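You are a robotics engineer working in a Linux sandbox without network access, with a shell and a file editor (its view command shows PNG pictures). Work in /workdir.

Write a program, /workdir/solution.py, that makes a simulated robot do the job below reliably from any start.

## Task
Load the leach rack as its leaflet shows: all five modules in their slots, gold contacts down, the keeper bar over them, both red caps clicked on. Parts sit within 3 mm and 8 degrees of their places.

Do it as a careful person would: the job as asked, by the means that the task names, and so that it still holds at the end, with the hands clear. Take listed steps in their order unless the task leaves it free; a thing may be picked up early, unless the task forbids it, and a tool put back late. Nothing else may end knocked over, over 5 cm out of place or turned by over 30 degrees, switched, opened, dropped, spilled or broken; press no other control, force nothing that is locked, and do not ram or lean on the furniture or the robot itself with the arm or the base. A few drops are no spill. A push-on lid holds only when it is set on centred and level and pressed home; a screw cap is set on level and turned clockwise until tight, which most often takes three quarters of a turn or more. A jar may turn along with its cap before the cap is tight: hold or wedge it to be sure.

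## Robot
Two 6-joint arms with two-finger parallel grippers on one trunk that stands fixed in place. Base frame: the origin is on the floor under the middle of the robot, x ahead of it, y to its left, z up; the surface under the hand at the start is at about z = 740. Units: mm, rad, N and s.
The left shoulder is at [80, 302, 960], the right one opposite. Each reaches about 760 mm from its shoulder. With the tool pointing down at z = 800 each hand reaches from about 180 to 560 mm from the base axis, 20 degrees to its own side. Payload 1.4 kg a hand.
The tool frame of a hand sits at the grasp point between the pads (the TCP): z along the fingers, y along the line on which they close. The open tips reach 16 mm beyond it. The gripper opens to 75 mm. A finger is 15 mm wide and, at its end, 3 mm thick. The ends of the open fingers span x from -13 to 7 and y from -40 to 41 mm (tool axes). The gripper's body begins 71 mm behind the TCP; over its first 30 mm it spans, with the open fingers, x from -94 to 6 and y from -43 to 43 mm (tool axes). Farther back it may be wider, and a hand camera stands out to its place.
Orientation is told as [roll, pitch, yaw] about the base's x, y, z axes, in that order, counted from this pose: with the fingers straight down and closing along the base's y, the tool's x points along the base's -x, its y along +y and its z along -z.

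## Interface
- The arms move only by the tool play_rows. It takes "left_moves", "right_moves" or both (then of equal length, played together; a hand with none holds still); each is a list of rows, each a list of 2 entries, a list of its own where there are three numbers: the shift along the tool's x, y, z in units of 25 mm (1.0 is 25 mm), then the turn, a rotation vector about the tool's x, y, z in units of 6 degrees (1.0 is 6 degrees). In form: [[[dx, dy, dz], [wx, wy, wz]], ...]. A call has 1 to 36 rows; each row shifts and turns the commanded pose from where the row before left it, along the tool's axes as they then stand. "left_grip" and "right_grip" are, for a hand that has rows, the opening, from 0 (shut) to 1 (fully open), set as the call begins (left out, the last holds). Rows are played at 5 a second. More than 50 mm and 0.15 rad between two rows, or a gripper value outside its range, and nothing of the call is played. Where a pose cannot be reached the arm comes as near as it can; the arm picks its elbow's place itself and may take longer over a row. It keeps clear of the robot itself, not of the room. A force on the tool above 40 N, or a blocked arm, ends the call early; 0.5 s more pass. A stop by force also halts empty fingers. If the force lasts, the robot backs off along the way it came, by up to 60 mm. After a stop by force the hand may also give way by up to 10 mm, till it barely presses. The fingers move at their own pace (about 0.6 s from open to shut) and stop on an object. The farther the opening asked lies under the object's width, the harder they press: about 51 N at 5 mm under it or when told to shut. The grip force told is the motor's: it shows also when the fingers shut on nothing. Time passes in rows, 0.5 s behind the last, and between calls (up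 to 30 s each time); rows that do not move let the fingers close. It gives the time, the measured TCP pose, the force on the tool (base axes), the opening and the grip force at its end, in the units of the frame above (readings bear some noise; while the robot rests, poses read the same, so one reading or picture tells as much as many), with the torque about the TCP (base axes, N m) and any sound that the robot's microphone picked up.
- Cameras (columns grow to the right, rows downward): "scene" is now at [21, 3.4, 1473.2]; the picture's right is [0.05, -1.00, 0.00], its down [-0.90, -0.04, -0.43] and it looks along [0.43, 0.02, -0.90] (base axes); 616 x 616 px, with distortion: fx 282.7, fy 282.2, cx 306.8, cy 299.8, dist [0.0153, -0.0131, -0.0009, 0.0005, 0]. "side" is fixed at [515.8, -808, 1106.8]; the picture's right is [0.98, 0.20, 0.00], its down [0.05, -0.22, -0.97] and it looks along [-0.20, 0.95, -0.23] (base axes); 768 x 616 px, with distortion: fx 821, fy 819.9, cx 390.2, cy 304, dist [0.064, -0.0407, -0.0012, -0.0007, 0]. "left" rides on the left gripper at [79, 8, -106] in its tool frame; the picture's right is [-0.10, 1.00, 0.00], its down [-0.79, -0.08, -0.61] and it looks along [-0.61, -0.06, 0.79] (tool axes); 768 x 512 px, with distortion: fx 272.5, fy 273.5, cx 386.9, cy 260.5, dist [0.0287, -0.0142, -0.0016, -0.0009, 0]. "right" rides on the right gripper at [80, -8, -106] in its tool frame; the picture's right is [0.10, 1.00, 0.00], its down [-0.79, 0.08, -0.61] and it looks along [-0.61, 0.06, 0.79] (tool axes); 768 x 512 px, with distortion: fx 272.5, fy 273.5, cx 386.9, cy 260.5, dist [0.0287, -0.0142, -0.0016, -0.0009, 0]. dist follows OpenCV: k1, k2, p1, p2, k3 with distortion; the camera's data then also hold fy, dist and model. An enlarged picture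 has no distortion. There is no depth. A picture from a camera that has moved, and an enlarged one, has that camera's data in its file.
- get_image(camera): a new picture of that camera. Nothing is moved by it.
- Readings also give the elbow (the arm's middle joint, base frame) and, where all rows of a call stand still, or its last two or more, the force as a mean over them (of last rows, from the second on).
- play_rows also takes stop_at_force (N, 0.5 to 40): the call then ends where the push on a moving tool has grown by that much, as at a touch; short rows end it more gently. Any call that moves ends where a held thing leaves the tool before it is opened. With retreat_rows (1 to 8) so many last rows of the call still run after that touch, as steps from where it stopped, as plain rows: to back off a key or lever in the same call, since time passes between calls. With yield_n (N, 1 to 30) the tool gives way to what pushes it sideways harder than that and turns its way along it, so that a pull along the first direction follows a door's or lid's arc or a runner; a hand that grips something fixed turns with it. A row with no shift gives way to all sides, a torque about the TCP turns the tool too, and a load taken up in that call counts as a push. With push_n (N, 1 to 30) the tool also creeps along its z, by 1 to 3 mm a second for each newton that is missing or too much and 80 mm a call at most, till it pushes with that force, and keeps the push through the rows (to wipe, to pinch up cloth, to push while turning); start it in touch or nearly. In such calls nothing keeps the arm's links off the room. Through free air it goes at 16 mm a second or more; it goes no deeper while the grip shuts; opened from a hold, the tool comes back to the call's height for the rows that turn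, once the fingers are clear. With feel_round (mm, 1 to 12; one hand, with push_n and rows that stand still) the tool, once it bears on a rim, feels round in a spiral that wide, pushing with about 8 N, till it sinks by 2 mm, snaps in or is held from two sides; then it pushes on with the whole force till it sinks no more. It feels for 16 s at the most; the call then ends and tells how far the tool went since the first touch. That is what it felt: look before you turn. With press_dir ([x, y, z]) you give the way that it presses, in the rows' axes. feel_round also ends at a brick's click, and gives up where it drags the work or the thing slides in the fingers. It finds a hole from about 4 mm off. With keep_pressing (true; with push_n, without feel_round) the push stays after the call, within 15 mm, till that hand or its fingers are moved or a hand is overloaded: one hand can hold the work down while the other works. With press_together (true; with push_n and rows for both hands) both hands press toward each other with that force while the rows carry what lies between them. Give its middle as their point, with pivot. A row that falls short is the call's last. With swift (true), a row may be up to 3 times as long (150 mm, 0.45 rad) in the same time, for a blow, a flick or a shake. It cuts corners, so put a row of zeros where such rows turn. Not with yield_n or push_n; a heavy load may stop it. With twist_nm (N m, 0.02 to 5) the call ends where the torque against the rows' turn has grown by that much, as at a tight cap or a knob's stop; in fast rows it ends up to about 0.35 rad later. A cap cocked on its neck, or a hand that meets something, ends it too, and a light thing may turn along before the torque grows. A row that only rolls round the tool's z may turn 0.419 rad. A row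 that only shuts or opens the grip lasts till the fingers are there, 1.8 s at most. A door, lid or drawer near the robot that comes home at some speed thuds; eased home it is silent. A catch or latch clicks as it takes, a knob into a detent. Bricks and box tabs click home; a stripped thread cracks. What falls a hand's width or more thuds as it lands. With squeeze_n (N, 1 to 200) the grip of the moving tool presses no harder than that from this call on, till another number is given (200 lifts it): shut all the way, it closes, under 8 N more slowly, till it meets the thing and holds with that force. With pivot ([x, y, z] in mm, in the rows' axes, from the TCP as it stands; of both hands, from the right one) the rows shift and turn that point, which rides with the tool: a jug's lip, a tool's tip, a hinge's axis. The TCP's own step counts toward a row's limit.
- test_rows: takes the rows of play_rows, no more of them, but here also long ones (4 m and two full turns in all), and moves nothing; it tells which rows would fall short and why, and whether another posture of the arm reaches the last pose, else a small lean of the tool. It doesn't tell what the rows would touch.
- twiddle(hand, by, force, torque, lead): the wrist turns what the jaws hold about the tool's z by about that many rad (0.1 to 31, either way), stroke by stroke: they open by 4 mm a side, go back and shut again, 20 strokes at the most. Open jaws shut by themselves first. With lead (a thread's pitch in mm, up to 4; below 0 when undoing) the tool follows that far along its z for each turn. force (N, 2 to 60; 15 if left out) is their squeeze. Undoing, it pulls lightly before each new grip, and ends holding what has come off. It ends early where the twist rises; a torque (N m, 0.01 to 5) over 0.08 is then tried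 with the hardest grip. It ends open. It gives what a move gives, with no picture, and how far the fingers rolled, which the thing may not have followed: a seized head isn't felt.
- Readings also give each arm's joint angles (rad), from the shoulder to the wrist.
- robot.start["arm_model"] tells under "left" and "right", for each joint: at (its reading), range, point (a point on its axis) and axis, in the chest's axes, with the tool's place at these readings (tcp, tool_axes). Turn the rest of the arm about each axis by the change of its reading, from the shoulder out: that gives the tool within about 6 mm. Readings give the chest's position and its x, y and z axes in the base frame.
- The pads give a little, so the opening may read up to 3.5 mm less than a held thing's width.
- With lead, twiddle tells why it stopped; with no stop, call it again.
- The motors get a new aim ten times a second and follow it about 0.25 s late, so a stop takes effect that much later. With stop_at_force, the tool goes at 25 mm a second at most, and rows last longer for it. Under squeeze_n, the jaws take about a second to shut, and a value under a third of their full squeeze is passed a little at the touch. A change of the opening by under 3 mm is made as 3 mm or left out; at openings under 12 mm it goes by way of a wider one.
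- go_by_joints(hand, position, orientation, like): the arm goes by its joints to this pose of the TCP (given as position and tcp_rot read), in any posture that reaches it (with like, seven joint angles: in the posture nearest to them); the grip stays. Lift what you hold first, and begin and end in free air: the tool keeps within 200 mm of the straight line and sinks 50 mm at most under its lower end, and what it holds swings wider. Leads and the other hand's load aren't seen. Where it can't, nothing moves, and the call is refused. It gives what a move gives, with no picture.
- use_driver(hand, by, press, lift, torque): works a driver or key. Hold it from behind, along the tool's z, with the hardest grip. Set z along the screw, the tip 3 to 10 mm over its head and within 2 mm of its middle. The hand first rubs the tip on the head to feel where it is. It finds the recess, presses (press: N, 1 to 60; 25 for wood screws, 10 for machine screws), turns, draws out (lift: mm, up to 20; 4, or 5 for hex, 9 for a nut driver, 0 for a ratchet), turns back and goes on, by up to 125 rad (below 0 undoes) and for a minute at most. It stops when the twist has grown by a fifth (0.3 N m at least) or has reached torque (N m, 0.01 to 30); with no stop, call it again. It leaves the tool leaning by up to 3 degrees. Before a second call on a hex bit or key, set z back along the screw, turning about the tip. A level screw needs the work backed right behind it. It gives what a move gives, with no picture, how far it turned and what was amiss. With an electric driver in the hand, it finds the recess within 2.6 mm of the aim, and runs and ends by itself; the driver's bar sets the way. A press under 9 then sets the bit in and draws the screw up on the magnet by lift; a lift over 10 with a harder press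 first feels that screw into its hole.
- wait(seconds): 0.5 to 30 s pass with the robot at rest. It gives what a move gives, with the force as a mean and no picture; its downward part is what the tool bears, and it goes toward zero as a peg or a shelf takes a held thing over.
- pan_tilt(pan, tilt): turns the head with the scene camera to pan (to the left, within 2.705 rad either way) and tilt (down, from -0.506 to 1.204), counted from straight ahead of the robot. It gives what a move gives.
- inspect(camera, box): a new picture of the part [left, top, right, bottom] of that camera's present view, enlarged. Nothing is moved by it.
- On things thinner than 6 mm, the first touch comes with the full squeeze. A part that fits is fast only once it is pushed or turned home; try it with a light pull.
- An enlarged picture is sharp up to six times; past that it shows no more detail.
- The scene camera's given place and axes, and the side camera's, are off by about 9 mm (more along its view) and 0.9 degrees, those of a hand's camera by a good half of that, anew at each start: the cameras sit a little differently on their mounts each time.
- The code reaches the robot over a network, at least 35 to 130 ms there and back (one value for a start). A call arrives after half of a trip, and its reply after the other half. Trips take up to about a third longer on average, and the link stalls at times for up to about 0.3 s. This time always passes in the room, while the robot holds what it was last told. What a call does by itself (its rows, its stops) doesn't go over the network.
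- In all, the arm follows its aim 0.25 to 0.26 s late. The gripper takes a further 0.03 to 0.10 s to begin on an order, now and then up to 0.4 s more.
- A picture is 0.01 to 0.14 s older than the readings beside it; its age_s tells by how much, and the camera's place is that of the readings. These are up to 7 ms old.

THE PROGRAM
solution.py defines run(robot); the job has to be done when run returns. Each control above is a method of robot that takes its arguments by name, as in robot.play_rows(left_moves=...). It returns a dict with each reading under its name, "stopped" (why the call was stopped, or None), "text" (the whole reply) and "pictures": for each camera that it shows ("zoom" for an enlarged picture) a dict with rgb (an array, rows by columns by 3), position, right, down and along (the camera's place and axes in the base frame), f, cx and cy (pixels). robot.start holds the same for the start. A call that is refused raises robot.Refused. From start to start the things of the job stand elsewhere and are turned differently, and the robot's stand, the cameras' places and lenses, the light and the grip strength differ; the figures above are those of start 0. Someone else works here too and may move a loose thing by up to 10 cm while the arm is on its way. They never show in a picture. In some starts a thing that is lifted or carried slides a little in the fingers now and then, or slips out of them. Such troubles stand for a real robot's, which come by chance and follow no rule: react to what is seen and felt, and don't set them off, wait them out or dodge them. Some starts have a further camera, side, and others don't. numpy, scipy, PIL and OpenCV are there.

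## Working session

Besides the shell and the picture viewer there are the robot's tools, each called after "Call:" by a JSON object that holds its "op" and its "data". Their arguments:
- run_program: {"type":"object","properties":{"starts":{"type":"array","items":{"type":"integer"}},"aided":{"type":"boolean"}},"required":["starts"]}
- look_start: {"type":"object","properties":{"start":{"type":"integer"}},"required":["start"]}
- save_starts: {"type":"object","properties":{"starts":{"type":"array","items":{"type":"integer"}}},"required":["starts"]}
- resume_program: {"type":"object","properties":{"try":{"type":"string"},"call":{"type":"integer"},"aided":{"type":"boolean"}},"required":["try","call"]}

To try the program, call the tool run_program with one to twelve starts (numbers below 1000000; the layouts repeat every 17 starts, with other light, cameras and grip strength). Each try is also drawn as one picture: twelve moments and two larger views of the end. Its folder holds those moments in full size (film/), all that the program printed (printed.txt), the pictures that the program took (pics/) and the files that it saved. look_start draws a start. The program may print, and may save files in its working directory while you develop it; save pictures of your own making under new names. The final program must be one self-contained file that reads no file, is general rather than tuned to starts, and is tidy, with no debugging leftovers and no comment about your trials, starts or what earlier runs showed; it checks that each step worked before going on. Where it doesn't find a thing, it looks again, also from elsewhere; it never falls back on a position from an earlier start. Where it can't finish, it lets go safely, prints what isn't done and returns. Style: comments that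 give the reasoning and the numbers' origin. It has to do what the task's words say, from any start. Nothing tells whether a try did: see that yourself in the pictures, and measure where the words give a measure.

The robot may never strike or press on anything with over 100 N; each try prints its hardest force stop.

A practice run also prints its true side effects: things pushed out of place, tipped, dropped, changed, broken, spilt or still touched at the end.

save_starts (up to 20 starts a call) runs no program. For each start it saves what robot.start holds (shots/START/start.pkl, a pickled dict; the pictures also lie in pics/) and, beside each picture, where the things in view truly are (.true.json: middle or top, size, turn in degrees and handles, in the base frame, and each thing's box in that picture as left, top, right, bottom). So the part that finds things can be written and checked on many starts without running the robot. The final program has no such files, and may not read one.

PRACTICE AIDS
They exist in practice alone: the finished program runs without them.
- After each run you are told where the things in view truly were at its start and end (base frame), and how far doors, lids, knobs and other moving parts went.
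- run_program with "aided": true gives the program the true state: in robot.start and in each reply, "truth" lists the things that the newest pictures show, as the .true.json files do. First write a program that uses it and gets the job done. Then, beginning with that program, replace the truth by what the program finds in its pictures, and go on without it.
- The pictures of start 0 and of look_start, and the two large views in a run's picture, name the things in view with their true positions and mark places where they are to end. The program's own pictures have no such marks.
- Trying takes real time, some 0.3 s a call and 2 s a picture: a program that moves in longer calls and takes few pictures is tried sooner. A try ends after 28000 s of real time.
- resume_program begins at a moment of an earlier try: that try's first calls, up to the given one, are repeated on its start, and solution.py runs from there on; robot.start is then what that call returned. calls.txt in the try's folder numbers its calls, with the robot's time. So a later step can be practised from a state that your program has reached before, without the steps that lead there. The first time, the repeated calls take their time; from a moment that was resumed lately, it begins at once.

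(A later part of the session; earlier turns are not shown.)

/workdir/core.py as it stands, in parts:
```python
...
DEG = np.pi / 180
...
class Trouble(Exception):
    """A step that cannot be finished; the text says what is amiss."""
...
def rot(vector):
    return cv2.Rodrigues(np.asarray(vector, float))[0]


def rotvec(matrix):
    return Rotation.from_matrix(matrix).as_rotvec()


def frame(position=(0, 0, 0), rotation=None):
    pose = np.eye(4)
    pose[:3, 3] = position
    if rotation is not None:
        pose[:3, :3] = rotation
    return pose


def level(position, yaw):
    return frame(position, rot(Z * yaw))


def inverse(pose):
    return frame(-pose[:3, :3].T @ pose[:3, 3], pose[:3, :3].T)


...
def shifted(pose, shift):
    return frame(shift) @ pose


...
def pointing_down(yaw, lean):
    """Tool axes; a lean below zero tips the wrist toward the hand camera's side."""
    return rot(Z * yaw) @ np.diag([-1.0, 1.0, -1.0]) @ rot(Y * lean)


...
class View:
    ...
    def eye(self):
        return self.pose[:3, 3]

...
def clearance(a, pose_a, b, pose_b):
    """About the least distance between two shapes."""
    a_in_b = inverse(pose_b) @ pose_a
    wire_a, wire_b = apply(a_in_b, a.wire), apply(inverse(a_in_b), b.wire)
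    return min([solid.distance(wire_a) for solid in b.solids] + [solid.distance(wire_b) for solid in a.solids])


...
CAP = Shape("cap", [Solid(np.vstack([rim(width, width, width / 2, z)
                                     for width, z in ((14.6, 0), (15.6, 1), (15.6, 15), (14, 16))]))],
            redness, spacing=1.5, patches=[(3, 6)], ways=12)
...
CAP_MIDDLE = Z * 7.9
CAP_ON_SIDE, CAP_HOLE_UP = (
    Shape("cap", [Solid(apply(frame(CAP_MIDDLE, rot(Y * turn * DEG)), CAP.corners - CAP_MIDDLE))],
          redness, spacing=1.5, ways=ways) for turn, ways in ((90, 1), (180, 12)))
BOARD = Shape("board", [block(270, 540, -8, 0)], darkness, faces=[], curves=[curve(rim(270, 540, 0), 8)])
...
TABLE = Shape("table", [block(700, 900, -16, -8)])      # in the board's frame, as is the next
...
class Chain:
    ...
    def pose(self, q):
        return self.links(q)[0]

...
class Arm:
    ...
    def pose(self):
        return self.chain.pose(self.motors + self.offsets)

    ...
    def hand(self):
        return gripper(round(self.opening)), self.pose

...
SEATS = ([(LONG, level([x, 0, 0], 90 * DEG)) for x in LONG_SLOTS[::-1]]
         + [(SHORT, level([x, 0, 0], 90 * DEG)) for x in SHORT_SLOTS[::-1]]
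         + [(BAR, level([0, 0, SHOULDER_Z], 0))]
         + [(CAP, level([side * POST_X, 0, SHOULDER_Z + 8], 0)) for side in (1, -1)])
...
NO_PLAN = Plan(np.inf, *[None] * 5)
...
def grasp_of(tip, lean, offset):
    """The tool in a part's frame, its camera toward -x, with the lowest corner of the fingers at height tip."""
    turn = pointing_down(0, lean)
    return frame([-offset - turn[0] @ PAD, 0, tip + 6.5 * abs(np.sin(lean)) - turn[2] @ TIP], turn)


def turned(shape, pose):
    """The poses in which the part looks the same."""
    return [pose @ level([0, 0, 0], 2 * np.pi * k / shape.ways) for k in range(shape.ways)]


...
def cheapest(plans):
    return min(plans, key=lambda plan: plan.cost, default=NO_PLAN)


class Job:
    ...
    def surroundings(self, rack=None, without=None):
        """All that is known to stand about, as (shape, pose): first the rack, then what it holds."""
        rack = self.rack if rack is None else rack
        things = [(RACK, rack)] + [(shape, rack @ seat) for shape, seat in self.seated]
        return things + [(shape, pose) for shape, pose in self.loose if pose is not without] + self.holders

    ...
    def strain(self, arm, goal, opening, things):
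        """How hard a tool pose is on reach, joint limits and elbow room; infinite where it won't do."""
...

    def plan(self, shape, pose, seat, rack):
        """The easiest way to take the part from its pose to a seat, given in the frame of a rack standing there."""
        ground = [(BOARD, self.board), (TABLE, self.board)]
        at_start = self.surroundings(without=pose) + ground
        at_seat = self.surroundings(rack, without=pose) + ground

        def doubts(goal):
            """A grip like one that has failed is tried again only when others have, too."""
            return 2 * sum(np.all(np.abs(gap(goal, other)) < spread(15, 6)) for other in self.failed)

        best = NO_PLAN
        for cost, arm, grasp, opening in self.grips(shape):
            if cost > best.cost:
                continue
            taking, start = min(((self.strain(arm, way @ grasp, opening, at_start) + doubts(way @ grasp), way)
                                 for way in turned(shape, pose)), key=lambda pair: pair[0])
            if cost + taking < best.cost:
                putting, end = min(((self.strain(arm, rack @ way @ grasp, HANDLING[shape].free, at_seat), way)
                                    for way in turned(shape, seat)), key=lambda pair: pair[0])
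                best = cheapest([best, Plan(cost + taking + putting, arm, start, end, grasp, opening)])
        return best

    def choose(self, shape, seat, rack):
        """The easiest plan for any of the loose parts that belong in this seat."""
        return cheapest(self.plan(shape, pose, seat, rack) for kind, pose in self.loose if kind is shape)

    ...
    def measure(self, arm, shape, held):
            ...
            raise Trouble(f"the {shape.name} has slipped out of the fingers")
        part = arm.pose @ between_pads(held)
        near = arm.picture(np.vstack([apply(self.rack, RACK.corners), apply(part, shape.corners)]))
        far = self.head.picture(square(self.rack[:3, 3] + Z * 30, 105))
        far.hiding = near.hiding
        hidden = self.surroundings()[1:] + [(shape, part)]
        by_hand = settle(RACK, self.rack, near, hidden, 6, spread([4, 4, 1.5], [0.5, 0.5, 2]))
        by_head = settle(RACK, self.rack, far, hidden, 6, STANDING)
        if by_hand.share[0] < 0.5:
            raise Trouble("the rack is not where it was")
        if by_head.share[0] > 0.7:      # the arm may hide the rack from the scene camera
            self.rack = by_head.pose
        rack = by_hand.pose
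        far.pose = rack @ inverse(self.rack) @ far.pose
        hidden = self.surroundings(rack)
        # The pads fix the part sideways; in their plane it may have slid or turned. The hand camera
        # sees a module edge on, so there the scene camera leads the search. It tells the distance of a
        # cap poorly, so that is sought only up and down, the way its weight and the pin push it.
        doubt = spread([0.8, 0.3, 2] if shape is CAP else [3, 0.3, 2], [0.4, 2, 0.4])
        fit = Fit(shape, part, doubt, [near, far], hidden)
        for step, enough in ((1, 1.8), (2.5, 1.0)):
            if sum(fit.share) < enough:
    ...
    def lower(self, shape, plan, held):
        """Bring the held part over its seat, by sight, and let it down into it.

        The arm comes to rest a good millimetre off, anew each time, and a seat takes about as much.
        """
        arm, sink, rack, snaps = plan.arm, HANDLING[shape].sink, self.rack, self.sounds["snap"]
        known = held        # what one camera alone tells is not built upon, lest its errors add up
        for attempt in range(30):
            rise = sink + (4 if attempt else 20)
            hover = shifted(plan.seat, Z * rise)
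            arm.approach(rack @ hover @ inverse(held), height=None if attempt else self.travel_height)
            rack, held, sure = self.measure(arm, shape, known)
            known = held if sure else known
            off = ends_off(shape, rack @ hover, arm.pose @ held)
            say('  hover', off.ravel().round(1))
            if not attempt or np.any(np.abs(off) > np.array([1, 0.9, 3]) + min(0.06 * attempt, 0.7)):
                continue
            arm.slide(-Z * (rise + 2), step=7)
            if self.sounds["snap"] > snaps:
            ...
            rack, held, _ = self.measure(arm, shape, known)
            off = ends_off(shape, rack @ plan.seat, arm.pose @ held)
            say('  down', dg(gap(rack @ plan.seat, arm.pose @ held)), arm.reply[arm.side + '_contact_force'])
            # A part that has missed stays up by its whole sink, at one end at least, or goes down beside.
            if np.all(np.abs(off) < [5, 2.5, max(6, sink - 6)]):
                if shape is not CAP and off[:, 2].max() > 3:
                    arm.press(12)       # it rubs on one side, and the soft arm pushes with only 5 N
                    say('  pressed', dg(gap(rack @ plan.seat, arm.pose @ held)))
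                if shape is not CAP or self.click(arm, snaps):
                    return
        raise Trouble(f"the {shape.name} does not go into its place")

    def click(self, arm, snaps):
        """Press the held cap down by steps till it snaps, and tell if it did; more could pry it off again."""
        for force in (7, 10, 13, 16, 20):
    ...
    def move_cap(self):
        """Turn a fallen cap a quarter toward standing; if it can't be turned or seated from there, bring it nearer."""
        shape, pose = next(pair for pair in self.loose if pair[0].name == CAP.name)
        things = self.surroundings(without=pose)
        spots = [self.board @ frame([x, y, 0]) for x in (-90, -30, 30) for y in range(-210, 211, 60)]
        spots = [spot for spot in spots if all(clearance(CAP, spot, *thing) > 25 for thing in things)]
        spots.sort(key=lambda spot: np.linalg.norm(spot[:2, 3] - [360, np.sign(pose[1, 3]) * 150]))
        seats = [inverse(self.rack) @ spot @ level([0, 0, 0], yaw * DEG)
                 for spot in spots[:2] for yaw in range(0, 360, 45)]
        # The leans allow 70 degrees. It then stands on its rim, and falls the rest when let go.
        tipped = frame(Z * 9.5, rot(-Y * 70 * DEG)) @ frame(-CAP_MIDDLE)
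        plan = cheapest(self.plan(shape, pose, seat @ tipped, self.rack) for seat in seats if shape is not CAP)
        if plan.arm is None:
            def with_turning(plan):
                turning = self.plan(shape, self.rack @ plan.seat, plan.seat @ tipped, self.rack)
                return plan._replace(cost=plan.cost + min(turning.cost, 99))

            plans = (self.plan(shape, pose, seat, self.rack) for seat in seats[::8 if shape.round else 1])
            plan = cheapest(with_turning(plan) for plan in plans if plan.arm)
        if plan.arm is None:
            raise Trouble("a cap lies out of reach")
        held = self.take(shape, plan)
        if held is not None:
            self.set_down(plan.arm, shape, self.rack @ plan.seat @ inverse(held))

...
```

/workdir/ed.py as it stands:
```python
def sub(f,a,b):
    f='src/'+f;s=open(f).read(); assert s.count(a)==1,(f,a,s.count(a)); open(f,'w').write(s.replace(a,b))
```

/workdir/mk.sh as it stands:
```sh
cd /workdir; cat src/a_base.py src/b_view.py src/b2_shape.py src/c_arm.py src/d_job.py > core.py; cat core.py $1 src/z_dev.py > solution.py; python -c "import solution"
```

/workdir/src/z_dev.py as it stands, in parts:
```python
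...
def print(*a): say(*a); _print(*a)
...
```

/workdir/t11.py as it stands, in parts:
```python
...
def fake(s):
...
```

```bash
cd /workdir && cat t11.py t18.py; head -3 runs/027_start52/said.txt | cut -c1-900
```

```text
from dv2 import *
import json,time
def fake(s):
    st=pickle.load(open(f'shots/{s}/start.pkl','rb'))
    class R: start=st
    job=Job(R);job.rack=level([*RK[s%17],756.3],0);job.board=level([RK[s%17][0]-30,RK[s%17][1],748.3],0)
    T={}
    for f in glob.glob(f'shots/{s}/pics/*.true.json'):
        for t in json.load(open(f))['things']: T[(t['name'],tuple(t.get('centre',[0])))]=t
    for t in T.values():
        sh={'scrap module':LONG,'laptop scrap module':SHORT,'keeper bar':BAR,'post cap':CAP}.get(t['name'])
        if sh:
            c=np.array(t['centre']);job.loose.append((sh,level(c-Z*sh.size[2]/2,(t['yaw']+(90 if sh is BAR else 0))*DEG)))
            if sh in HOLDERS: job.holders.append((HOLDERS[sh],job.loose[-1][1]))
    return job
if __name__=='__main__':
  for s in map(int,sys.argv[1:]):
    for pull in (0,30,45,60,75):
        job=fake(s);t0=time.time();job.rack=shifted(job.rack,-X*pull);out=[];ok=True
        for shape,seat in SEATS:
            pl=[(job.plan(shape,p,seat,job.rack),p) for k,p in job.loose if k is shape];pl=[x for x in pl if x[0]]
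            if not pl: out.append('--');ok=False;job.seated.append((shape,seat));continue
            p,pose=min(pl,key=lambda x:x[0].cost);job.loose=[x for x in job.loose if x[1] is not pose];job.seated.append((shape,seat))
            out.append('%s%d/%.1f'%(p.arm.side[0],np.arcsin(p.grasp[0,2])/DEG+.5,p.cost));ok&=p.cost<3
        print(s,RK[s],pull,' '.join(out),'%.0fs'%(time.time()-t0),flush=True)
        if ok: break
from t11 import *
import core
core.say=lambda *a:None
def show(p,job): 
    if p.arm is None: return 'none'
    f=lambda T:'yaw %d lean %d at %s'%(np.arctan2(T[1,1],T[0,1])/DEG-90,np.arcsin(-T[2,0]*-1)/DEG,T[:3,3].round())
    return '%s %.1f pick %s put %s tilt %d'%(p.arm.side,p.cost,f(p.pose@p.grasp),f(job.rack@p.seat@p.grasp),np.arccos(min(1,p.seat[2,2]))/DEG)
for s,kind,pos,yaw in ((1,CAP_ON_SIDE,(711,-326,740.3),-20),(1,CAP_ON_SIDE,(711,-326,740.3),70),(1,CAP,(740,-326,740.3),70),(1,CAP_ON_SIDE,(643,-287,740.3),3),(1,CAP_ON_SIDE,(679,-340,740.3),-36),(1,CAP_ON_SIDE,(643,-287,740.3),90),(3,CAP_ON_SIDE,(430,-80,748.3),180),(13,CAP_ON_SIDE,(286,-151,748.3),0),(1,CAP_ON_SIDE,(643,-287,740.3),45),(1,CAP_ON_SIDE,(398,-108,748.3),-45)):
    job=fake(s);job.loose=[(kind,level(pos,yaw*DEG))];job.seated=SEATS[:7];t0=time.time()
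    def take(shape,plan): print(s,pos,yaw,show(plan,job),'%.0fs'%(time.time()-t0))
    job.take=take
    try: job.move_cap()
    except Trouble as t: print(s,pos,yaw,t)
[518.526 -84.791 756.909] -0.9 [array([ 0.042, -0.005,  0.008, -0.033,  0.069, -0.04 ]), array([-0.006,  0.002, -0.   ,  0.019,  0.015,  0.004])]
  check 34 long module 0.0 [0.]
survey 2 [('keeper bar', array([ 345., -220.,  741.])), ('cap', array([ 441., -292.,  749.])), ('cap', array([ 637., -292.,  741.])), ('short module', array([ 527., -215.,  749.])), ('short module', array([ 527., -260.,  749.])), ('long module', array([492.,  51., 749.])), ('long module', array([493., 141., 749.])), ('long module', array([497.,  97., 749.]))]
```

```bash
cd /workdir && sh mk.sh && cat > t27.py <<'E'
from t11 import *
import core
core.say=lambda *a:None
job=fake(1);job.seated=SEATS[:7]
tipped = frame(Z * 9.5, rot(-Y * 70 * DEG)) @ frame(-CAP_MIDDLE)
things=job.surroundings()
job.loose=[]
things=job.surroundings()
spots = [job.board @ frame([x, y, 0]) for x in (-90, -30, 30) for y in range(-210, 211, 60)]
spots = [spot for spot in spots if all(clearance(CAP, spot, *thing) > 25 for thing in things)]
print([s[:2,3] for s in spots])
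ground=[(BOARD,job.board),(TABLE,job.board)]
t0=time.time()
for arm in job.arms:
  for xy in ((400,-110),(400,-170),(400,-230),(400,-290),(460,-290),(400,10)):
    out=[]
    for yaw in range(0,360,45):
        best=(np.inf,0)
        for lean in (-12,-22,-32):
            grasp=level([0,0,0],np.pi)@grasp_of(3.5,lean*DEG,0)
            P=level([*xy,748.3],yaw*DEG)
            best=min(best,(job.strain(arm,P@tipped@grasp,32,things+ground),lean))
        out.append('%5.1f/%d'%best)
    print(arm.side,xy,' '.join(out))
for xy in ((400,-110),(400,-230)):
  out=[]
  for yaw in range(0,360,45):
    grasp=level([0,0,0],np.pi)@grasp_of(3.5,-22*DEG,0)
    out.append('%5.1f'%job.strain(job.arms[1],level([*xy,748.3],yaw*DEG)@grasp,36,things+ground))
  print('pick',xy,' '.join(out))
print(time.time()-t0)
E
python t27.py
```

```text
[array([ 400., -290.]), array([ 400., -230.]), array([ 400., -170.]), array([ 400., -110.]), array([400., -50.]), array([400.,  10.]), array([ 460., -290.])]
left (400, -110)   inf/-32   inf/-32   inf/-32   inf/-32   inf/-32   inf/-32   inf/-32   inf/-32
left (400, -170)   inf/-32   inf/-32   inf/-32   inf/-32   inf/-32   inf/-32   inf/-32   inf/-32
left (400, -230)   inf/-32   inf/-32   inf/-32   inf/-32   inf/-32   inf/-32   inf/-32   inf/-32
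left (400, -290)   inf/-32   inf/-32   inf/-32   inf/-32   inf/-32   inf/-32   inf/-32   inf/-32
left (460, -290)   inf/-32   inf/-32   inf/-32   inf/-32   inf/-32   inf/-32   inf/-32   inf/-32
left (400, 10)   inf/-32   1.6/-22   inf/-32   inf/-32   inf/-32   inf/-32   inf/-32   inf/-32
right (400, -110)   inf/-32   inf/-32   2.7/-32   inf/-32   inf/-32   inf/-32   inf/-32   1.3/-22
right (400, -170)   inf/-32   inf/-32   2.6/-32   3.4/-32   inf/-32   inf/-32   inf/-32   1.5/-22
right (400, -230)   inf/-32   inf/-32   7.5/-32   inf/-32   inf/-32   inf/-32   inf/-32   1.8/-22
right (400, -290)   inf/-32   inf/-32   6.3/-22   inf/-32   inf/-32   inf/-32   2.5/-32   inf/-32
right (460, -290)   inf/-32   inf/-32   6.4/-22   inf/-32   inf/-32   inf/-32   2.6/-32   inf/-32
right (400, 10)   inf/-32   inf/-32   inf/-32   inf/-32   inf/-32   inf/-32   inf/-32   1.9/-22
pick (400, -110)   inf   inf   inf   0.9   1.0   1.0   0.9   2.3
pick (400, -230)   inf   inf   1.5   1.0   1.1   1.1   1.0   inf
5.406702280044556
```

```bash
cd /workdir && python - <<'E'
from ed import sub
sub('d_job.py','''    def plan(self, shape, pose, seat, rack):
        """The easiest way to take the part from its pose to a seat, given in the frame of a rack standing there."""''',
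'''    def plan(self, shape, pose, seats, rack):
        """The easiest way to take the part from its pose to one of the seats, given in the frame of that rack."""''')
sub('d_job.py','''                                    for way in turned(shape, seat)), key=lambda pair: pair[0])''',
'''                                    for seat in seats for way in turned(shape, seat)), key=lambda pair: pair[0])''')
sub('d_job.py','''cheapest(self.plan(shape, pose, seat, rack) for kind''','''cheapest(self.plan(shape, pose, [seat], rack) for kind''')
s=open('src/d_job.py').read()
a=s.index('        seats = [inverse(self.rack) @ spot @ level');b=s.index('        if plan.arm is None:\n            raise Trouble("a cap lies out of reach")')
s=s[:a]+'''        yaws = [0] if shape.round else range(0, 360, 30)
        seats = [inverse(self.rack) @ spot @ level([0, 0, 0], yaw * DEG) for spot in spots[:2] for yaw in yaws]
        # The leans allow 70 degrees. It then stands on its rim, and falls the rest when let go.
        tipped = [inverse(self.rack) @ spot @ level(Z * 9.5, yaw * DEG) @ frame(rotation=rot(-Y * 70 * DEG))
                  @ frame(-CAP_MIDDLE) for spot in spots[:3] for yaw in range(0, 360, 45)]

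        def with_next_step(plan):
            goals = [SEATS[len(self.seated)][1]] if shape is CAP else tipped
            later = self.plan(shape, self.rack @ plan.seat, goals, self.rack, without=pose)
            return plan._replace(cost=plan.cost + min(later.cost, 99))

        plan = NO_PLAN if shape is CAP else self.plan(shape, pose, tipped, self.rack)
        if plan.arm is None:
            plans = (self.plan(shape, pose, [seat], self.rack) for seat in seats)
            plan = cheapest(with_next_step(plan) for plan in plans if plan.arm)
'''+s[b:]
open('src/d_job.py','w').write(s)
sub('d_job.py','''            later = self.plan(shape, self.rack @ plan.seat, goals, self.rack, without=pose)''','''            later = self.plan(shape, self.rack @ plan.seat, goals, self.rack)''')
# rack hidden from the hand camera
sub('d_job.py','''        if by_hand.share[0] < 0.5:
            raise Trouble("the rack is not where it was")
        if by_head.share[0] > 0.7:      # the arm may hide the rack from the scene camera
            self.rack = by_head.pose
        rack = by_hand.pose
''','''        # The arm may hide the plate from the scene camera, and the modules may hide it from a low hand.
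        if by_hand.share[0] < 0.5 and by_head.share[0] < 0.7:
            raise Trouble("the rack is not where it was")
        self.rack = by_head.pose if by_head.share[0] >= 0.7 else self.rack
        rack = by_hand.pose if by_hand.share[0] >= 0.5 else self.rack
''')
# learn from misses
sub('d_job.py','''        for attempt in range(30):
            rise = sink + (4 if attempt else 20)
            hover = shifted(plan.seat, Z * rise)
''','''        aim = np.zeros(2)
        for attempt in range(30):
            rise = sink + (4 if attempt else 20)
            hover = plan.seat @ frame([*aim, rise])
''')
sub('d_job.py','''                if shape is not CAP or self.click(arm, snaps):
                    return
''','''                if shape is not CAP or self.click(arm, snaps):
                    return
            # It slides off on the side to which it erred, so the next aim goes a little to the other.
            miss = off[:, :2].mean(0)
            aim = np.clip(aim - 0.6 * miss / max(np.linalg.norm(miss), 1), -2, 2)
''')
E
sh mk.sh; cat > t18.py <<'E'
from t11 import *
import core
core.say=lambda *a:None
def show(p,job): 
    if p.arm is None: return 'none'
    f=lambda T:'yaw %d lean %d at %s'%(np.arctan2(T[1,1],T[0,1])/DEG-90,np.arcsin(-T[2,0]*-1)/DEG,T[:3,3].round())
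    return '%s %.1f pick %s put %s tilt %d'%(p.arm.side,p.cost,f(p.pose@p.grasp),f(job.rack@p.seat@p.grasp),np.arccos(min(1,p.seat[2,2]))/DEG)
C=((1,CAP_ON_SIDE,(643,-287,740.3),3),(1,CAP_ON_SIDE,(398,-108,748.3),-45),(1,CAP_ON_SIDE,(643,-287,740.3),90),(3,CAP_ON_SIDE,(430,-80,748.3),180),(13,CAP_ON_SIDE,(286,-151,748.3),0),(0,CAP_ON_SIDE,(308,134,748.3),90),(0,CAP_HOLE_UP,(308,134,748.3),90),(14,CAP_ON_SIDE,(500,-260,748.3),200))
for s,kind,pos,yaw in C[int(sys.argv[1])::2]:
    job=fake(s);job.loose=[(kind,level(pos,yaw*DEG))];job.seated=SEATS[:7];t0=time.time()
    def take(shape,plan): print(s,pos,yaw,show(plan,job),'%.0fs'%(time.time()-t0),flush=True)
    job.take=take
    try: job.move_cap()
    except Trouble as t: print(s,pos,yaw,t)
E
export OMP_NUM_THREADS=1; (python t18.py 0 > o1.txt 2>&1 &) ; python t18.py 1 > o2.txt 2>&1; sleep 20; cat o1.txt o2.txt
```

```text
1 (398, -108, 748.3) -45 right 3.6 pick yaw -225 lean -22 at [ 401. -111.  769.] put yaw -225 lean 47 at [ 393. -103.  766.] tilt 70 16s
3 (430, -80, 748.3) 180 right 2.5 pick yaw 0 lean -22 at [426. -80. 769.] put yaw -225 lean 47 at [443. -63. 766.] tilt 70 12s
0 (308, 134, 748.3) 90 left 5.6 pick yaw -90 lean -32 at [308. 138. 769.] put yaw -90 lean 37 at [300.  90. 766.] tilt 70 13s
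14 (500, -260, 748.3) 200 right 2.4 pick yaw 19 lean -22 at [ 496. -261.  769.] put yaw -225 lean 47 at [343. -93. 766.] tilt 70 4s
```

```bash
cd /workdir && sleep 200; cat o1.txt; pgrep -f t18.py
```

```text
1 (643, -287, 740.3) 3 right 5.5 pick yaw 3 lean -32 at [ 639. -287.  761.] put yaw -59 lean -32 at [ 398. -106.  769.] tilt 0 218s
6427
```

```bash
cd /workdir && pkill -f t18.py; cat > t28.py <<'E'
from t11 import *
import core
job=fake(1);ch=job.arms[1].chain
rng=np.random.default_rng(0)
def solve(self, goal, q):
    weight = np.array([1, 1, 1, 200, 200, 200.0]);H=[]
    for _ in range(40):
        pose, jacobian = self.jacobian(q)
        error = np.r_[goal[:3, 3] - pose[:3, 3], rotvec(goal[:3, :3] @ pose[:3, :3].T)] * weight
        left = np.linalg.norm(error);H.append(left)
        if left < 0.005: break
        jacobian *= weight[:, None]
        step = np.linalg.solve(jacobian.T @ jacobian + np.eye(6) * (1 + 5 * left), jacobian.T @ error)
        q = np.clip(q + step * min(1, 0.4 / np.abs(step).max()), self.low, self.high)
    return q,H
ok=[];bad=[]
for i in range(600):
    g=frame([rng.uniform(250,680),rng.uniform(-400,150),810],pointing_down(rng.uniform(-3.14,3.14),rng.uniform(-50,48)*DEG))
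    q,H=solve(ch,g,ch.zero);H=np.array(H);r=H[1:]/H[:-1]
    first=np.argmax(r>0.98)+1 if (r>0.98).any() else 99
    m=np.minimum(q-ch.low,ch.high-q).min()
    (ok if H[-1]<0.1 and m>0.12 else bad).append((len(H),first,r.max()))
ok=np.array(ok);bad=np.array(bad)
print(len(ok),ok[:,0].mean(),np.sort(ok[:,2])[-12:]);print(len(bad),bad[:,0].mean(),np.minimum(bad[:,1],bad[:,0]).mean())
E
python t28.py
```

```text
211 6.483412322274882 [0.785 0.787 0.787 0.787 0.789 0.793 0.794 0.797 0.8   0.807 0.808 0.809]
389 38.33676092544987 6.079691516709511
```

```bash
cd /workdir && python - <<'E'
from ed import sub
sub('c_arm.py','''        weight = np.array([1, 1, 1, 200, 200, 200.0])
''','''        weight, left = np.array([1, 1, 1, 200, 200, 200.0]), np.inf
''')
sub('c_arm.py','''            left = np.linalg.norm(error)
            if left < 0.005:
                break
''','''            before, left = left, np.linalg.norm(error)
            if left < 0.005 or left > 0.99 * before:       # there, or up against a joint's limit
                break
''')
sub('d_job.py','''        yaws = [0] if shape.round else range(0, 360, 30)''','''        yaws = [0] if shape.round else range(0, 360, 45)''')
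E
sh mk.sh; export OMP_NUM_THREADS=1; (python t18.py 0 > o1.txt 2>&1 &) ; python t18.py 1 > o2.txt 2>&1; sleep 150; cat o1.txt o2.txt
```

```text
1 (643, -287, 740.3) 3 right 6.7 pick yaw 3 lean -32 at [ 639. -287.  761.] put yaw -45 lean -32 at [ 397. -107.  769.] tilt 0 55s
1 (643, -287, 740.3) 90 right 5.4 pick yaw 0 lean -32 at [ 639. -287.  761.] put yaw 90 lean -32 at [ 400. -114.  769.] tilt 0 28s
13 (286, -151, 748.3) 0 right 7.1 pick yaw 90 lean 0 at [ 286. -154.  767.] put yaw 0 lean 0 at [ 297. -120.  767.] tilt 0 55s
0 (308, 134, 748.3) 90 left 5.5 pick yaw -120 lean -32 at [310. 138. 769.] put yaw -90 lean 37 at [300.  90. 766.] tilt 70 24s
1 (398, -108, 748.3) -45 right 3.6 pick yaw -225 lean -22 at [ 401. -111.  769.] put yaw -225 lean 47 at [ 393. -103.  766.] tilt 70 6s
3 (430, -80, 748.3) 180 right 2.5 pick yaw 0 lean -22 at [426. -80. 769.] put yaw -225 lean 47 at [443. -63. 766.] tilt 70 4s
0 (308, 134, 748.3) 90 left 5.6 pick yaw -90 lean -32 at [308. 138. 769.] put yaw -90 lean 37 at [300.  90. 766.] tilt 70 6s
14 (500, -260, 748.3) 200 right 2.4 pick yaw 19 lean -22 at [ 496. -261.  769.] put yaw -225 lean 47 at [343. -93. 766.] tilt 70 2s
```

```bash
cd /workdir && python - <<'E'
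from ed import sub
sub('d_job.py','''        yaws = [0] if shape.round else range(0, 360, 45)''','''        yaws = [0] if shape.round else range(0, 360, 30)''')
E
sh mk.sh; rm -rf runs/00* runs/01[0-7]*; df -h . | tail -1
```

```text
/dev/vda        252G   12G   70G  15% /
```

Call:
{"op": "run_program", "data": {"starts": [69,122,55,56,57,58,59,60,62,65]}}

```text
start 69: the program ran to its end; ended at 581 s after 282 calls; force stops 0; side effects: none; picture: runs/028_start69/film.png
truly, at the start (base frame, mm): scrap module middle [490.0, 55.0, 764.0], turned 0.0 degrees; laptop scrap module middle [530.0, -210.0, 763.0], turned 0.0 degrees; scrap module middle [490.0, 100.0, 764.0], turned 0.0 degrees; laptop scrap module middle [530.0, -255.0, 763.0], turned 0.0 degrees; scrap module middle [490.0, 145.0, 764.0], turned 0.0 degrees; keeper bar middle [344.0, -215.0, 760.0], turned 23.0 degrees; post cap middle [643.0, -286.0, 748.0], turned -87.0 degrees; post cap middle [445.0, -289.0, 756.0], turned -164.0 degrees; folded scrub top middle [509.0, -524.0, 769.0], turned -89.0 degrees; blue scrub top middle [520.0, 385.0, 758.0], its own corners (two of the hem, then the upper outer ends) [[437.0, 581.0, 742.0], [304.0, 230.0, 741.0], [613.0, 164.0, 741.0], [581.0, 663.0, 747.0]], the middle of its top edge [635.0, 386.0, 752.0], 38% lying open; folded scrub top middle [526.0, -519.0, 749.0], turned -91.0 degrees
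truly, at the end (base frame, mm): scrap module middle [565.0, -80.0, 772.0], turned 90.0 degrees; laptop scrap module middle [499.0, -80.0, 772.0], turned 90.0 degrees; scrap module middle [521.0, -80.0, 772.0], turned 90.0 degrees; laptop scrap module middle [543.0, -80.0, 772.0], turned 90.0 degrees; scrap module middle [477.0, -80.0, 772.0], turned -90.0 degrees; keeper bar middle [521.0, -80.0, 802.0], turned -90.0 degrees; post cap middle [453.0, -80.0, 804.0], turned -84.0 degrees; post cap middle [589.0, -80.0, 804.0], turned 122.0 degrees; folded scrub top middle [509.0, -524.0, 769.0], turned -89.0 degrees; folded scrub top middle [526.0, -519.0, 749.0], turned -91.0 degrees; blue scrub top middle [520.0, 385.0, 758.0], its own corners (two of the hem, then the upper outer ends) [[437.0, 581.0, 742.0], [304.0, 230.0, 741.0], [613.0, 164.0, 740.0], [581.0, 663.0, 747.0]], the middle of its top edge [635.0, 386.0, 752.0], 38% lying open
TROUBLE 210 the cap is not where it was
The rack is loaded: five modules, the keeper bar and both caps.

start 122: the program ran to its end; ended at 427 s after 250 calls; force stops 0; side effects: none; picture: runs/028_start122/film.png
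truly, at the start (base frame, mm): scrap module middle [540.0, 155.0, 764.0], turned 0.0 degrees; laptop scrap module middle [580.0, -110.0, 763.0], turned 0.0 degrees; scrap module middle [540.0, 200.0, 764.0], turned 0.0 degrees; laptop scrap module middle [580.0, -155.0, 763.0], turned 0.0 degrees; scrap module middle [540.0, 245.0, 764.0], turned 0.0 degrees; keeper bar middle [462.0, -157.0, 762.0], turned -50.0 degrees; post cap middle [424.0, -73.0, 756.0], turned 140.0 degrees; post cap middle [669.0, -88.0, 756.0], turned -89.0 degrees; folded scrub top middle [559.0, -424.0, 769.0], turned -89.0 degrees; folded scrub top middle [576.0, -419.0, 749.0], turned -91.0 degrees; rack kit board middle [540.0, 20.0, 749.0], turned -90.0 degrees; leach rack middle [570.0, 20.0, 776.0], turned -90.0 degrees; blue scrub top middle [570.0, 485.0, 758.0], its own corners (two of the hem, then the upper outer ends) [[487.0, 681.0, 742.0], [354.0, 330.0, 741.0], [663.0, 264.0, 741.0], [631.0, 763.0, 747.0]], the middle of its top edge [685.0, 485.0, 752.0], 38% lying open
truly, at the end (base frame, mm): scrap module middle [578.0, 19.0, 772.0], turned -92.0 degrees; laptop scrap module middle [512.0, 21.0, 772.0], turned 89.0 degrees; scrap module middle [490.0, 21.0, 772.0], turned -91.0 degrees; laptop scrap module middle [556.0, 20.0, 772.0], turned 89.0 degrees; scrap module middle [534.0, 20.0, 772.0], turned -91.0 degrees; keeper bar middle [533.0, 20.0, 802.0], turned -91.0 degrees; post cap middle [602.0, 19.0, 804.0], turned 169.0 degrees; post cap middle [466.0, 22.0, 804.0], turned -115.0 degrees; folded scrub top middle [559.0, -424.0, 769.0], turned -89.0 degrees; blue scrub top middle [570.0, 485.0, 758.0], its own corners (two of the hem, then the upper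 outer ends) [[487.0, 681.0, 742.0], [354.0, 330.0, 741.0], [662.0, 264.0, 741.0], [631.0, 763.0, 747.0]], the middle of its top edge [685.0, 485.0, 752.0], 38% lying open; folded scrub top middle [576.0, -419.0, 749.0], turned -91.0 degrees
The rack is loaded: five modules, the keeper bar and both caps.

start 55: the program ran to its end; ended at 369 s after 221 calls; force stops 0; side effects: none; picture: runs/028_start55/film.png
truly, at the start (base frame, mm): scrap module middle [440.0, 155.0, 764.0], turned 0.0 degrees; laptop scrap module middle [480.0, -110.0, 763.0], turned 0.0 degrees; scrap module middle [440.0, 200.0, 764.0], turned 0.0 degrees; laptop scrap module middle [480.0, -155.0, 763.0], turned 0.0 degrees; scrap module middle [440.0, 245.0, 764.0], turned 0.0 degrees; keeper bar middle [440.0, -208.0, 762.0], turned 86.0 degrees; post cap middle [402.0, -157.0, 756.0], turned 174.0 degrees; post cap middle [308.0, -21.0, 756.0], turned 44.0 degrees; folded scrub top middle [459.0, -424.0, 769.0], turned -89.0 degrees; folded scrub top middle [476.0, -419.0, 749.0], turned -91.0 degrees; rack kit board middle [440.0, 20.0, 749.0], turned -90.0 degrees; leach rack middle [470.0, 20.0, 776.0], turned -90.0 degrees; blue scrub top middle [470.0, 485.0, 758.0], its own corners (two of the hem, then the upper outer ends) [[387.0, 681.0, 742.0], [254.0, 330.0, 741.0], [563.0, 264.0, 741.0], [531.0, 763.0, 747.0]], the middle of its top edge [585.0, 485.0, 752.0], 38% lying open
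truly, at the end (base frame, mm): scrap module middle [515.0, 20.0, 772.0], turned -90.0 degrees; laptop scrap module middle [492.0, 19.0, 772.0], turned 90.0 degrees; scrap module middle [470.0, 19.0, 772.0], turned -90.0 degrees; laptop scrap module middle [449.0, 19.0, 772.0], turned 90.0 degrees; scrap module middle [427.0, 20.0, 772.0], turned -90.0 degrees; keeper bar middle [470.0, 20.0, 802.0], turned 90.0 degrees; post cap middle [402.0, 20.0, 804.0], turned 118.0 degrees; post cap middle [538.0, 20.0, 804.0], turned 148.0 degrees; folded scrub top middle [459.0, -424.0, 769.0], turned -89.0 degrees; folded scrub top middle [476.0, -419.0, 749.0], turned -91.0 degrees; blue scrub top middle [470.0, 485.0, 758.0], its own corners (two of the hem, then the upper outer ends) [[387.0, 681.0, 742.0], [254.0, 330.0, 741.0], [562.0, 264.0, 740.0], [531.0, 763.0, 747.0]], the middle of its top edge [585.0, 485.0, 752.0], 38% lying open
The rack is loaded: five modules, the keeper bar and both caps.

start 56: the program ran to its end; ended at 379 s after 233 calls; force stops 0; side effects: none; picture: runs/028_start56/film.png
truly, at the start (base frame, mm): scrap module middle [490.0, 55.0, 764.0], turned 0.0 degrees; laptop scrap module middle [530.0, -210.0, 763.0], turned 0.0 degrees; scrap module middle [490.0, 100.0, 764.0], turned 0.0 degrees; laptop scrap module middle [530.0, -255.0, 763.0], turned 0.0 degrees; scrap module middle [490.0, 145.0, 764.0], turned 0.0 degrees; keeper bar middle [520.0, -312.0, 762.0], turned -90.0 degrees; post cap middle [361.0, -302.0, 756.0], turned -145.0 degrees; post cap middle [414.0, -37.0, 757.0], turned 154.0 degrees; folded scrub top middle [509.0, -524.0, 769.0], turned -89.0 degrees; folded scrub top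 middle [526.0, -519.0, 749.0], turned -91.0 degrees; rack kit board middle [490.0, -80.0, 749.0], turned -90.0 degrees; leach rack middle [520.0, -80.0, 776.0], turned -90.0 degrees; blue scrub top middle [520.0, 385.0, 758.0], its own corners (two of the hem, then the upper outer ends) [[437.0, 581.0, 742.0], [304.0, 230.0, 741.0], [613.0, 164.0, 741.0], [581.0, 663.0, 747.0]], the middle of its top edge [635.0, 385.0, 752.0], 38% lying open
truly, at the end (base frame, mm): scrap module middle [564.0, -80.0, 771.0], turned 90.0 degrees; laptop scrap module middle [498.0, -81.0, 771.0], turned 90.0 degrees; scrap module middle [520.0, -80.0, 771.0], turned 90.0 degrees; laptop scrap module middle [542.0, -80.0, 771.0], turned 90.0 degrees; scrap module middle [476.0, -81.0, 771.0], turned -90.0 degrees; keeper bar middle [520.0, -80.0, 801.0], turned -90.0 degrees; post cap middle [452.0, -80.0, 804.0], turned 173.0 degrees; post cap middle [588.0, -80.0, 804.0], turned -176.0 degrees; folded scrub top middle [509.0, -524.0, 769.0], turned -89.0 degrees; blue scrub top middle [520.0, 385.0, 758.0], its own corners (two of the hem, then the upper outer ends) [[437.0, 581.0, 742.0], [304.0, 230.0, 741.0], [612.0, 163.0, 740.0], [581.0, 663.0, 747.0]], the middle of its top edge [635.0, 385.0, 752.0], 38% lying open; folded scrub top middle [526.0, -519.0, 749.0], turned -91.0 degrees
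The rack is loaded: five modules, the keeper bar and both caps.

start 57: the program ran to its end; ended at 369 s after 225 calls; force stops 0; side effects: none; picture: runs/028_start57/film.png
truly, at the start (base frame, mm): scrap module middle [390.0, 55.0, 764.0], turned 0.0 degrees; laptop scrap module middle [430.0, -210.0, 763.0], turned 0.0 degrees; scrap module middle [390.0, 100.0, 764.0], turned 0.0 degrees; laptop scrap module middle [430.0, -255.0, 763.0], turned 0.0 degrees; scrap module middle [390.0, 145.0, 764.0], turned 0.0 degrees; keeper bar middle [420.0, -312.0, 762.0], turned -90.0 degrees; post cap middle [307.0, -83.0, 756.0], turned -99.0 degrees; post cap middle [492.0, 23.0, 757.0], turned 172.0 degrees; rack kit board middle [390.0, -80.0, 749.0], turned -90.0 degrees; leach rack middle [420.0, -80.0, 776.0], turned -90.0 degrees; blue scrub top middle [420.0, 385.0, 758.0], its own corners (two of the hem, then the upper outer ends) [[337.0, 581.0, 742.0], [204.0, 230.0, 741.0], [513.0, 164.0, 741.0], [481.0, 663.0, 747.0]], the middle of its top edge [535.0, 386.0, 752.0], 38% lying open; leach rack leaflet middle [691.0, -42.0, 873.0], turned -91.0 degrees
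truly, at the end (base frame, mm): scrap module middle [464.0, -81.0, 771.0], turned 90.0 degrees; laptop scrap module middle [442.0, -81.0, 771.0], turned 90.0 degrees; scrap module middle [420.0, -80.0, 771.0], turned 90.0 degrees; laptop scrap module middle [398.0, -81.0, 771.0], turned 90.0 degrees; scrap module middle [377.0, -81.0, 771.0], turned -90.0 degrees; keeper bar middle [420.0, -80.0, 801.0], turned -90.0 degrees; post cap middle [488.0, -80.0, 804.0], turned -111.0 degrees; post cap middle [352.0, -80.0, 804.0], turned 168.0 degrees; folded scrub top middle [409.0, -524.0, 769.0], turned -89.0 degrees; folded scrub top middle [426.0, -519.0, 749.0], turned -91.0 degrees; blue scrub top middle [420.0, 385.0, 758.0], its own corners (two of the hem, then the upper outer ends) [[337.0, 581.0, 742.0], [204.0, 230.0, 741.0], [511.0, 164.0, 740.0], [481.0, 663.0, 747.0]], the middle of its top edge [535.0, 386.0, 752.0], 38% lying open; rack kit board middle [390.0, -80.0, 749.0], turned -90.0 degrees; leach rack middle [420.0, -80.0, 776.0], turned -90.0 degrees
The rack is loaded: five modules, the keeper bar and both caps.

start 58: the program ran to its end; ended at 401 s after 242 calls; force stops 0; side effects: none; picture: runs/028_start58/film.png
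truly, at the start (base frame, mm): scrap module middle [390.0, 55.0, 764.0], turned 0.0 degrees; laptop scrap module middle [430.0, -210.0, 763.0], turned 0.0 degrees; scrap module middle [390.0, 100.0, 764.0], turned 0.0 degrees; laptop scrap module middle [430.0, -255.0, 763.0], turned 0.0 degrees; scrap module middle [390.0, 145.0, 764.0], turned 0.0 degrees; keeper bar middle [420.0, -312.0, 762.0], turned -90.0 degrees; post cap middle [512.0, 20.0, 757.0], turned 178.0 degrees; post cap middle [305.0, 2.0, 757.0], turned 110.0 degrees; rack kit board middle [390.0, -80.0, 749.0], turned -90.0 degrees; leach rack middle [420.0, -80.0, 776.0], turned -90.0 degrees; blue scrub top middle [420.0, 385.0, 758.0], its own corners (two of the hem, then the upper outer ends) [[337.0, 581.0, 742.0], [204.0, 230.0, 741.0], [513.0, 164.0, 741.0], [481.0, 663.0, 747.0]], the middle of its top edge [535.0, 385.0, 752.0], 38% lying open; leach rack leaflet middle [641.0, -70.0, 873.0], turned -89.0 degrees; green scrub top middle [667.0, 404.0, 757.0], its own corners (two of the hem, then the upper outer ends) [[889.0, 212.0, 742.0], [825.0, 588.0, 742.0], [562.0, 677.0, 747.0], [575.0, 200.0, 744.0]], the middle of its top edge [552.0, 414.0, 742.0], 37% lying open
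truly, at the end (base frame, mm): scrap module middle [465.0, -81.0, 772.0], turned 90.0 degrees; laptop scrap module middle [443.0, -81.0, 772.0], turned 90.0 degrees; scrap module middle [421.0, -81.0, 772.0], turned 90.0 degrees; laptop scrap module middle [399.0, -81.0, 772.0], turned 90.0 degrees; scrap module middle [377.0, -81.0, 772.0], turned -90.0 degrees; keeper bar middle [421.0, -81.0, 802.0], turned -90.0 degrees; post cap middle [352.0, -80.0, 804.0], turned 174.0 degrees; post cap middle [488.0, -81.0, 804.0], turned 79.0 degrees; blue scrub top middle [420.0, 385.0, 758.0], its own corners (two of the hem, then the upper outer ends) [[337.0, 581.0, 742.0], [204.0, 230.0, 741.0], [512.0, 163.0, 740.0], [481.0, 663.0, 747.0]], the middle of its top edge [535.0, 385.0, 752.0], 38% lying open; folded scrub top middle [409.0, -524.0, 769.0], turned -89.0 degrees; folded scrub top middle [426.0, -519.0, 749.0], turned -91.0 degrees; rack kit board middle [390.0, -80.0, 750.0], turned -90.0 degrees; green scrub top middle [667.0, 404.0, 757.0], its own corners (two of the hem, then the upper outer ends) [[889.0, 212.0, 742.0], [825.0, 588.0, 742.0], [562.0, 677.0, 747.0], [575.0, 200.0, 744.0]], the middle of its top edge [552.0, 414.0, 742.0], 37% lying open; leach rack middle [420.0, -80.0, 777.0], turned -90.0 degrees
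The rack is loaded: five modules, the keeper bar and both caps.

start 59: the program ran to its end; ended at 356 s after 222 calls; force stops 0; side effects: none; picture: runs/028_start59/film.png
truly, at the start (base frame, mm): scrap module middle [440.0, 205.0, 764.0], turned 0.0 degrees; laptop scrap module middle [480.0, -60.0, 763.0], turned 0.0 degrees; scrap module middle [440.0, 250.0, 764.0], turned 0.0 degrees; laptop scrap module middle [480.0, -105.0, 763.0], turned 0.0 degrees; scrap module middle [440.0, 295.0, 764.0], turned 0.0 degrees; keeper bar middle [303.0, 108.0, 762.0], turned -139.0 degrees; post cap middle [539.0, 208.0, 757.0], turned 136.0 degrees; post cap middle [565.0, -58.0, 756.0], turned 44.0 degrees; folded scrub top middle [459.0, -374.0, 769.0], turned -89.0 degrees; folded scrub top middle [476.0, -369.0, 749.0], turned -91.0 degrees; blue scrub top middle [470.0, 535.0, 758.0], its own corners (two of the hem, then the upper outer ends) [[387.0, 731.0, 742.0], [254.0, 380.0, 741.0], [563.0, 314.0, 741.0], [531.0, 813.0, 747.0]], the middle of its top edge [585.0, 535.0, 752.0], 38% lying open; rack kit board middle [440.0, 70.0, 749.0], turned -90.0 degrees; leach rack middle [470.0, 70.0, 776.0], turned -90.0 degrees
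truly, at the end (base frame, mm): scrap module middle [514.0, 70.0, 771.0], turned -90.0 degrees; laptop scrap module middle [492.0, 70.0, 771.0], turned -90.0 degrees; scrap module middle [470.0, 70.0, 771.0], turned -90.0 degrees; laptop scrap module middle [448.0, 70.0, 771.0], turned 90.0 degrees; scrap module middle [426.0, 70.0, 771.0], turned -90.0 degrees; keeper bar middle [471.0, 70.0, 801.0], turned -90.0 degrees; post cap middle [538.0, 70.0, 804.0], turned 114.0 degrees; post cap middle [402.0, 70.0, 804.0], turned 138.0 degrees; folded scrub top middle [459.0, -374.0, 769.0], turned -89.0 degrees; blue scrub top middle [470.0, 535.0, 758.0], its own corners (two of the hem, then the upper outer ends) [[387.0, 731.0, 742.0], [254.0, 380.0, 741.0], [562.0, 314.0, 740.0], [531.0, 813.0, 747.0]], the middle of its top edge [585.0, 535.0, 752.0], 38% lying open; folded scrub top middle [476.0, -369.0, 749.0], turned -91.0 degrees
The rack is loaded: five modules, the keeper bar and both caps.

start 60: the program ran to its end; ended at 387 s after 233 calls; force stops 0; side effects: none; picture: runs/028_start60/film.png
truly, at the start (base frame, mm): scrap module middle [440.0, 155.0, 764.0], turned 0.0 degrees; laptop scrap module middle [480.0, -110.0, 763.0], turned 0.0 degrees; scrap module middle [440.0, 200.0, 764.0], turned 0.0 degrees; laptop scrap module middle [480.0, -155.0, 763.0], turned 0.0 degrees; scrap module middle [440.0, 245.0, 764.0], turned 0.0 degrees; keeper bar middle [470.0, -212.0, 762.0], turned -90.0 degrees; post cap middle [346.0, 58.0, 757.0], turned 60.0 degrees; post cap middle [359.0, 8.0, 756.0], turned -62.0 degrees; folded scrub top middle [459.0, -424.0, 769.0], turned -89.0 degrees; folded scrub top middle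 [476.0, -419.0, 749.0], turned -91.0 degrees; rack kit board middle [440.0, 20.0, 749.0], turned -90.0 degrees; leach rack middle [470.0, 20.0, 776.0], turned -90.0 degrees; blue scrub top middle [470.0, 485.0, 758.0], its own corners (two of the hem, then the upper outer ends) [[387.0, 681.0, 742.0], [254.0, 330.0, 741.0], [563.0, 264.0, 741.0], [531.0, 763.0, 747.0]], the middle of its top edge [585.0, 486.0, 752.0], 38% lying open
truly, at the end (base frame, mm): scrap module middle [515.0, 20.0, 771.0], turned -90.0 degrees; laptop scrap module middle [493.0, 20.0, 771.0], turned 90.0 degrees; scrap module middle [471.0, 20.0, 771.0], turned -90.0 degrees; laptop scrap module middle [448.0, 20.0, 771.0], turned 90.0 degrees; scrap module middle [427.0, 19.0, 771.0], turned -90.0 degrees; keeper bar middle [471.0, 19.0, 801.0], turned -90.0 degrees; post cap middle [402.0, 20.0, 804.0], turned 115.0 degrees; post cap middle [538.0, 20.0, 804.0], turned -95.0 degrees; folded scrub top middle [459.0, -424.0, 769.0], turned -89.0 degrees; blue scrub top middle [470.0, 485.0, 758.0], its own corners (two of the hem, then the upper outer ends) [[387.0, 681.0, 742.0], [254.0, 330.0, 741.0], [561.0, 264.0, 740.0], [531.0, 763.0, 747.0]], the middle of its top edge [585.0, 486.0, 752.0], 38% lying open; folded scrub top middle [476.0, -419.0, 749.0], turned -91.0 degrees
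TROUBLE 159 the keeper bar is not where it was
The rack is loaded: five modules, the keeper bar and both caps.

start 62: the program ran to its end; ended at 419 s after 254 calls; force stops 0; side effects: none; picture: runs/028_start62/film.png
truly, at the start (base frame, mm): scrap module middle [490.0, 105.0, 764.0], turned 0.0 degrees; laptop scrap module middle [530.0, -160.0, 763.0], turned 0.0 degrees; scrap module middle [490.0, 150.0, 764.0], turned 0.0 degrees; laptop scrap module middle [530.0, -205.0, 763.0], turned 0.0 degrees; scrap module middle [490.0, 195.0, 764.0], turned 0.0 degrees; keeper bar middle [356.0, -128.0, 762.0], turned 15.0 degrees; post cap middle [457.0, -200.0, 756.0], turned 125.0 degrees; post cap middle [340.0, -261.0, 748.0], turned -123.0 degrees; folded scrub top middle [509.0, -474.0, 769.0], turned -89.0 degrees; folded scrub top middle [526.0, -469.0, 749.0], turned -91.0 degrees; rack kit board middle [490.0, -30.0, 749.0], turned -90.0 degrees; leach rack middle [520.0, -30.0, 776.0], turned -90.0 degrees; blue scrub top middle [520.0, 435.0, 758.0], its own corners (two of the hem, then the upper outer ends) [[437.0, 631.0, 742.0], [304.0, 280.0, 741.0], [613.0, 214.0, 741.0], [581.0, 713.0, 747.0]], the middle of its top edge [635.0, 435.0, 752.0], 38% lying open
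truly, at the end (base frame, mm): scrap module middle [531.0, -32.0, 772.0], turned -90.0 degrees; laptop scrap module middle [465.0, -32.0, 772.0], turned 90.0 degrees; scrap module middle [487.0, -32.0, 772.0], turned -90.0 degrees; laptop scrap module middle [509.0, -32.0, 772.0], turned 90.0 degrees; scrap module middle [443.0, -32.0, 772.0], turned -90.0 degrees; keeper bar middle [487.0, -32.0, 802.0], turned -90.0 degrees; post cap middle [555.0, -32.0, 804.0], turned 44.0 degrees; post cap middle [419.0, -31.0, 804.0], turned -74.0 degrees; folded scrub top middle [509.0, -474.0, 769.0], turned -89.0 degrees; blue scrub top middle [520.0, 435.0, 758.0], its own corners (two of the hem, then the upper outer ends) [[437.0, 631.0, 742.0], [304.0, 280.0, 741.0], [612.0, 213.0, 741.0], [581.0, 713.0, 747.0]], the middle of its top edge [635.0, 435.0, 752.0], 38% lying open; folded scrub top middle [526.0, -469.0, 749.0], turned -91.0 degrees
The rack is loaded: five modules, the keeper bar and both caps.

start 65: the program ran to its end; ended at 373 s after 221 calls; force stops 0; side effects: none; picture: runs/028_start65/film.png
truly, at the start (base frame, mm): scrap module middle [440.0, 5.0, 764.0], turned 0.0 degrees; laptop scrap module middle [480.0, -260.0, 763.0], turned 0.0 degrees; scrap module middle [440.0, 50.0, 764.0], turned 0.0 degrees; laptop scrap module middle [480.0, -305.0, 763.0], turned 0.0 degrees; scrap module middle [440.0, 95.0, 764.0], turned 0.0 degrees; keeper bar middle [470.0, -362.0, 762.0], turned -90.0 degrees; post cap middle [329.0, 43.0, 757.0], turned -137.0 degrees; post cap middle [551.0, -309.0, 756.0], turned -28.0 degrees; rack kit board middle [440.0, -130.0, 749.0], turned -90.0 degrees; leach rack middle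 [470.0, -130.0, 776.0], turned -90.0 degrees; leach rack leaflet middle [696.0, -132.0, 873.0], turned -91.0 degrees; blue scrub top middle [470.0, 335.0, 758.0], its own corners (two of the hem, then the upper outer ends) [[387.0, 531.0, 742.0], [254.0, 180.0, 741.0], [563.0, 114.0, 741.0], [531.0, 613.0, 747.0]], the middle of its top edge [585.0, 336.0, 752.0], 38% lying open
truly, at the end (base frame, mm): scrap module middle [514.0, -130.0, 771.0], turned 90.0 degrees; laptop scrap module middle [448.0, -131.0, 771.0], turned 90.0 degrees; scrap module middle [470.0, -131.0, 771.0], turned 90.0 degrees; laptop scrap module middle [492.0, -131.0, 771.0], turned 90.0 degrees; scrap module middle [426.0, -131.0, 771.0], turned 90.0 degrees; keeper bar middle [470.0, -131.0, 801.0], turned -90.0 degrees; post cap middle [538.0, -130.0, 804.0], turned 160.0 degrees; post cap middle [402.0, -130.0, 804.0], turned -5.0 degrees; folded scrub top middle [459.0, -574.0, 769.0], turned -89.0 degrees; blue scrub top middle [470.0, 335.0, 758.0], its own corners (two of the hem, then the upper outer ends) [[387.0, 531.0, 742.0], [254.0, 180.0, 741.0], [562.0, 114.0, 740.0], [531.0, 613.0, 747.0]], the middle of its top edge [585.0, 336.0, 752.0], 38% lying open; folded scrub top middle [476.0, -569.0, 749.0], turned -91.0 degrees; rack kit board middle [440.0, -130.0, 749.0], turned -90.0 degrees; leach rack middle [470.0, -130.0, 776.0], turned -90.0 degrees
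The rack is loaded: five modules, the keeper bar and both caps.
```

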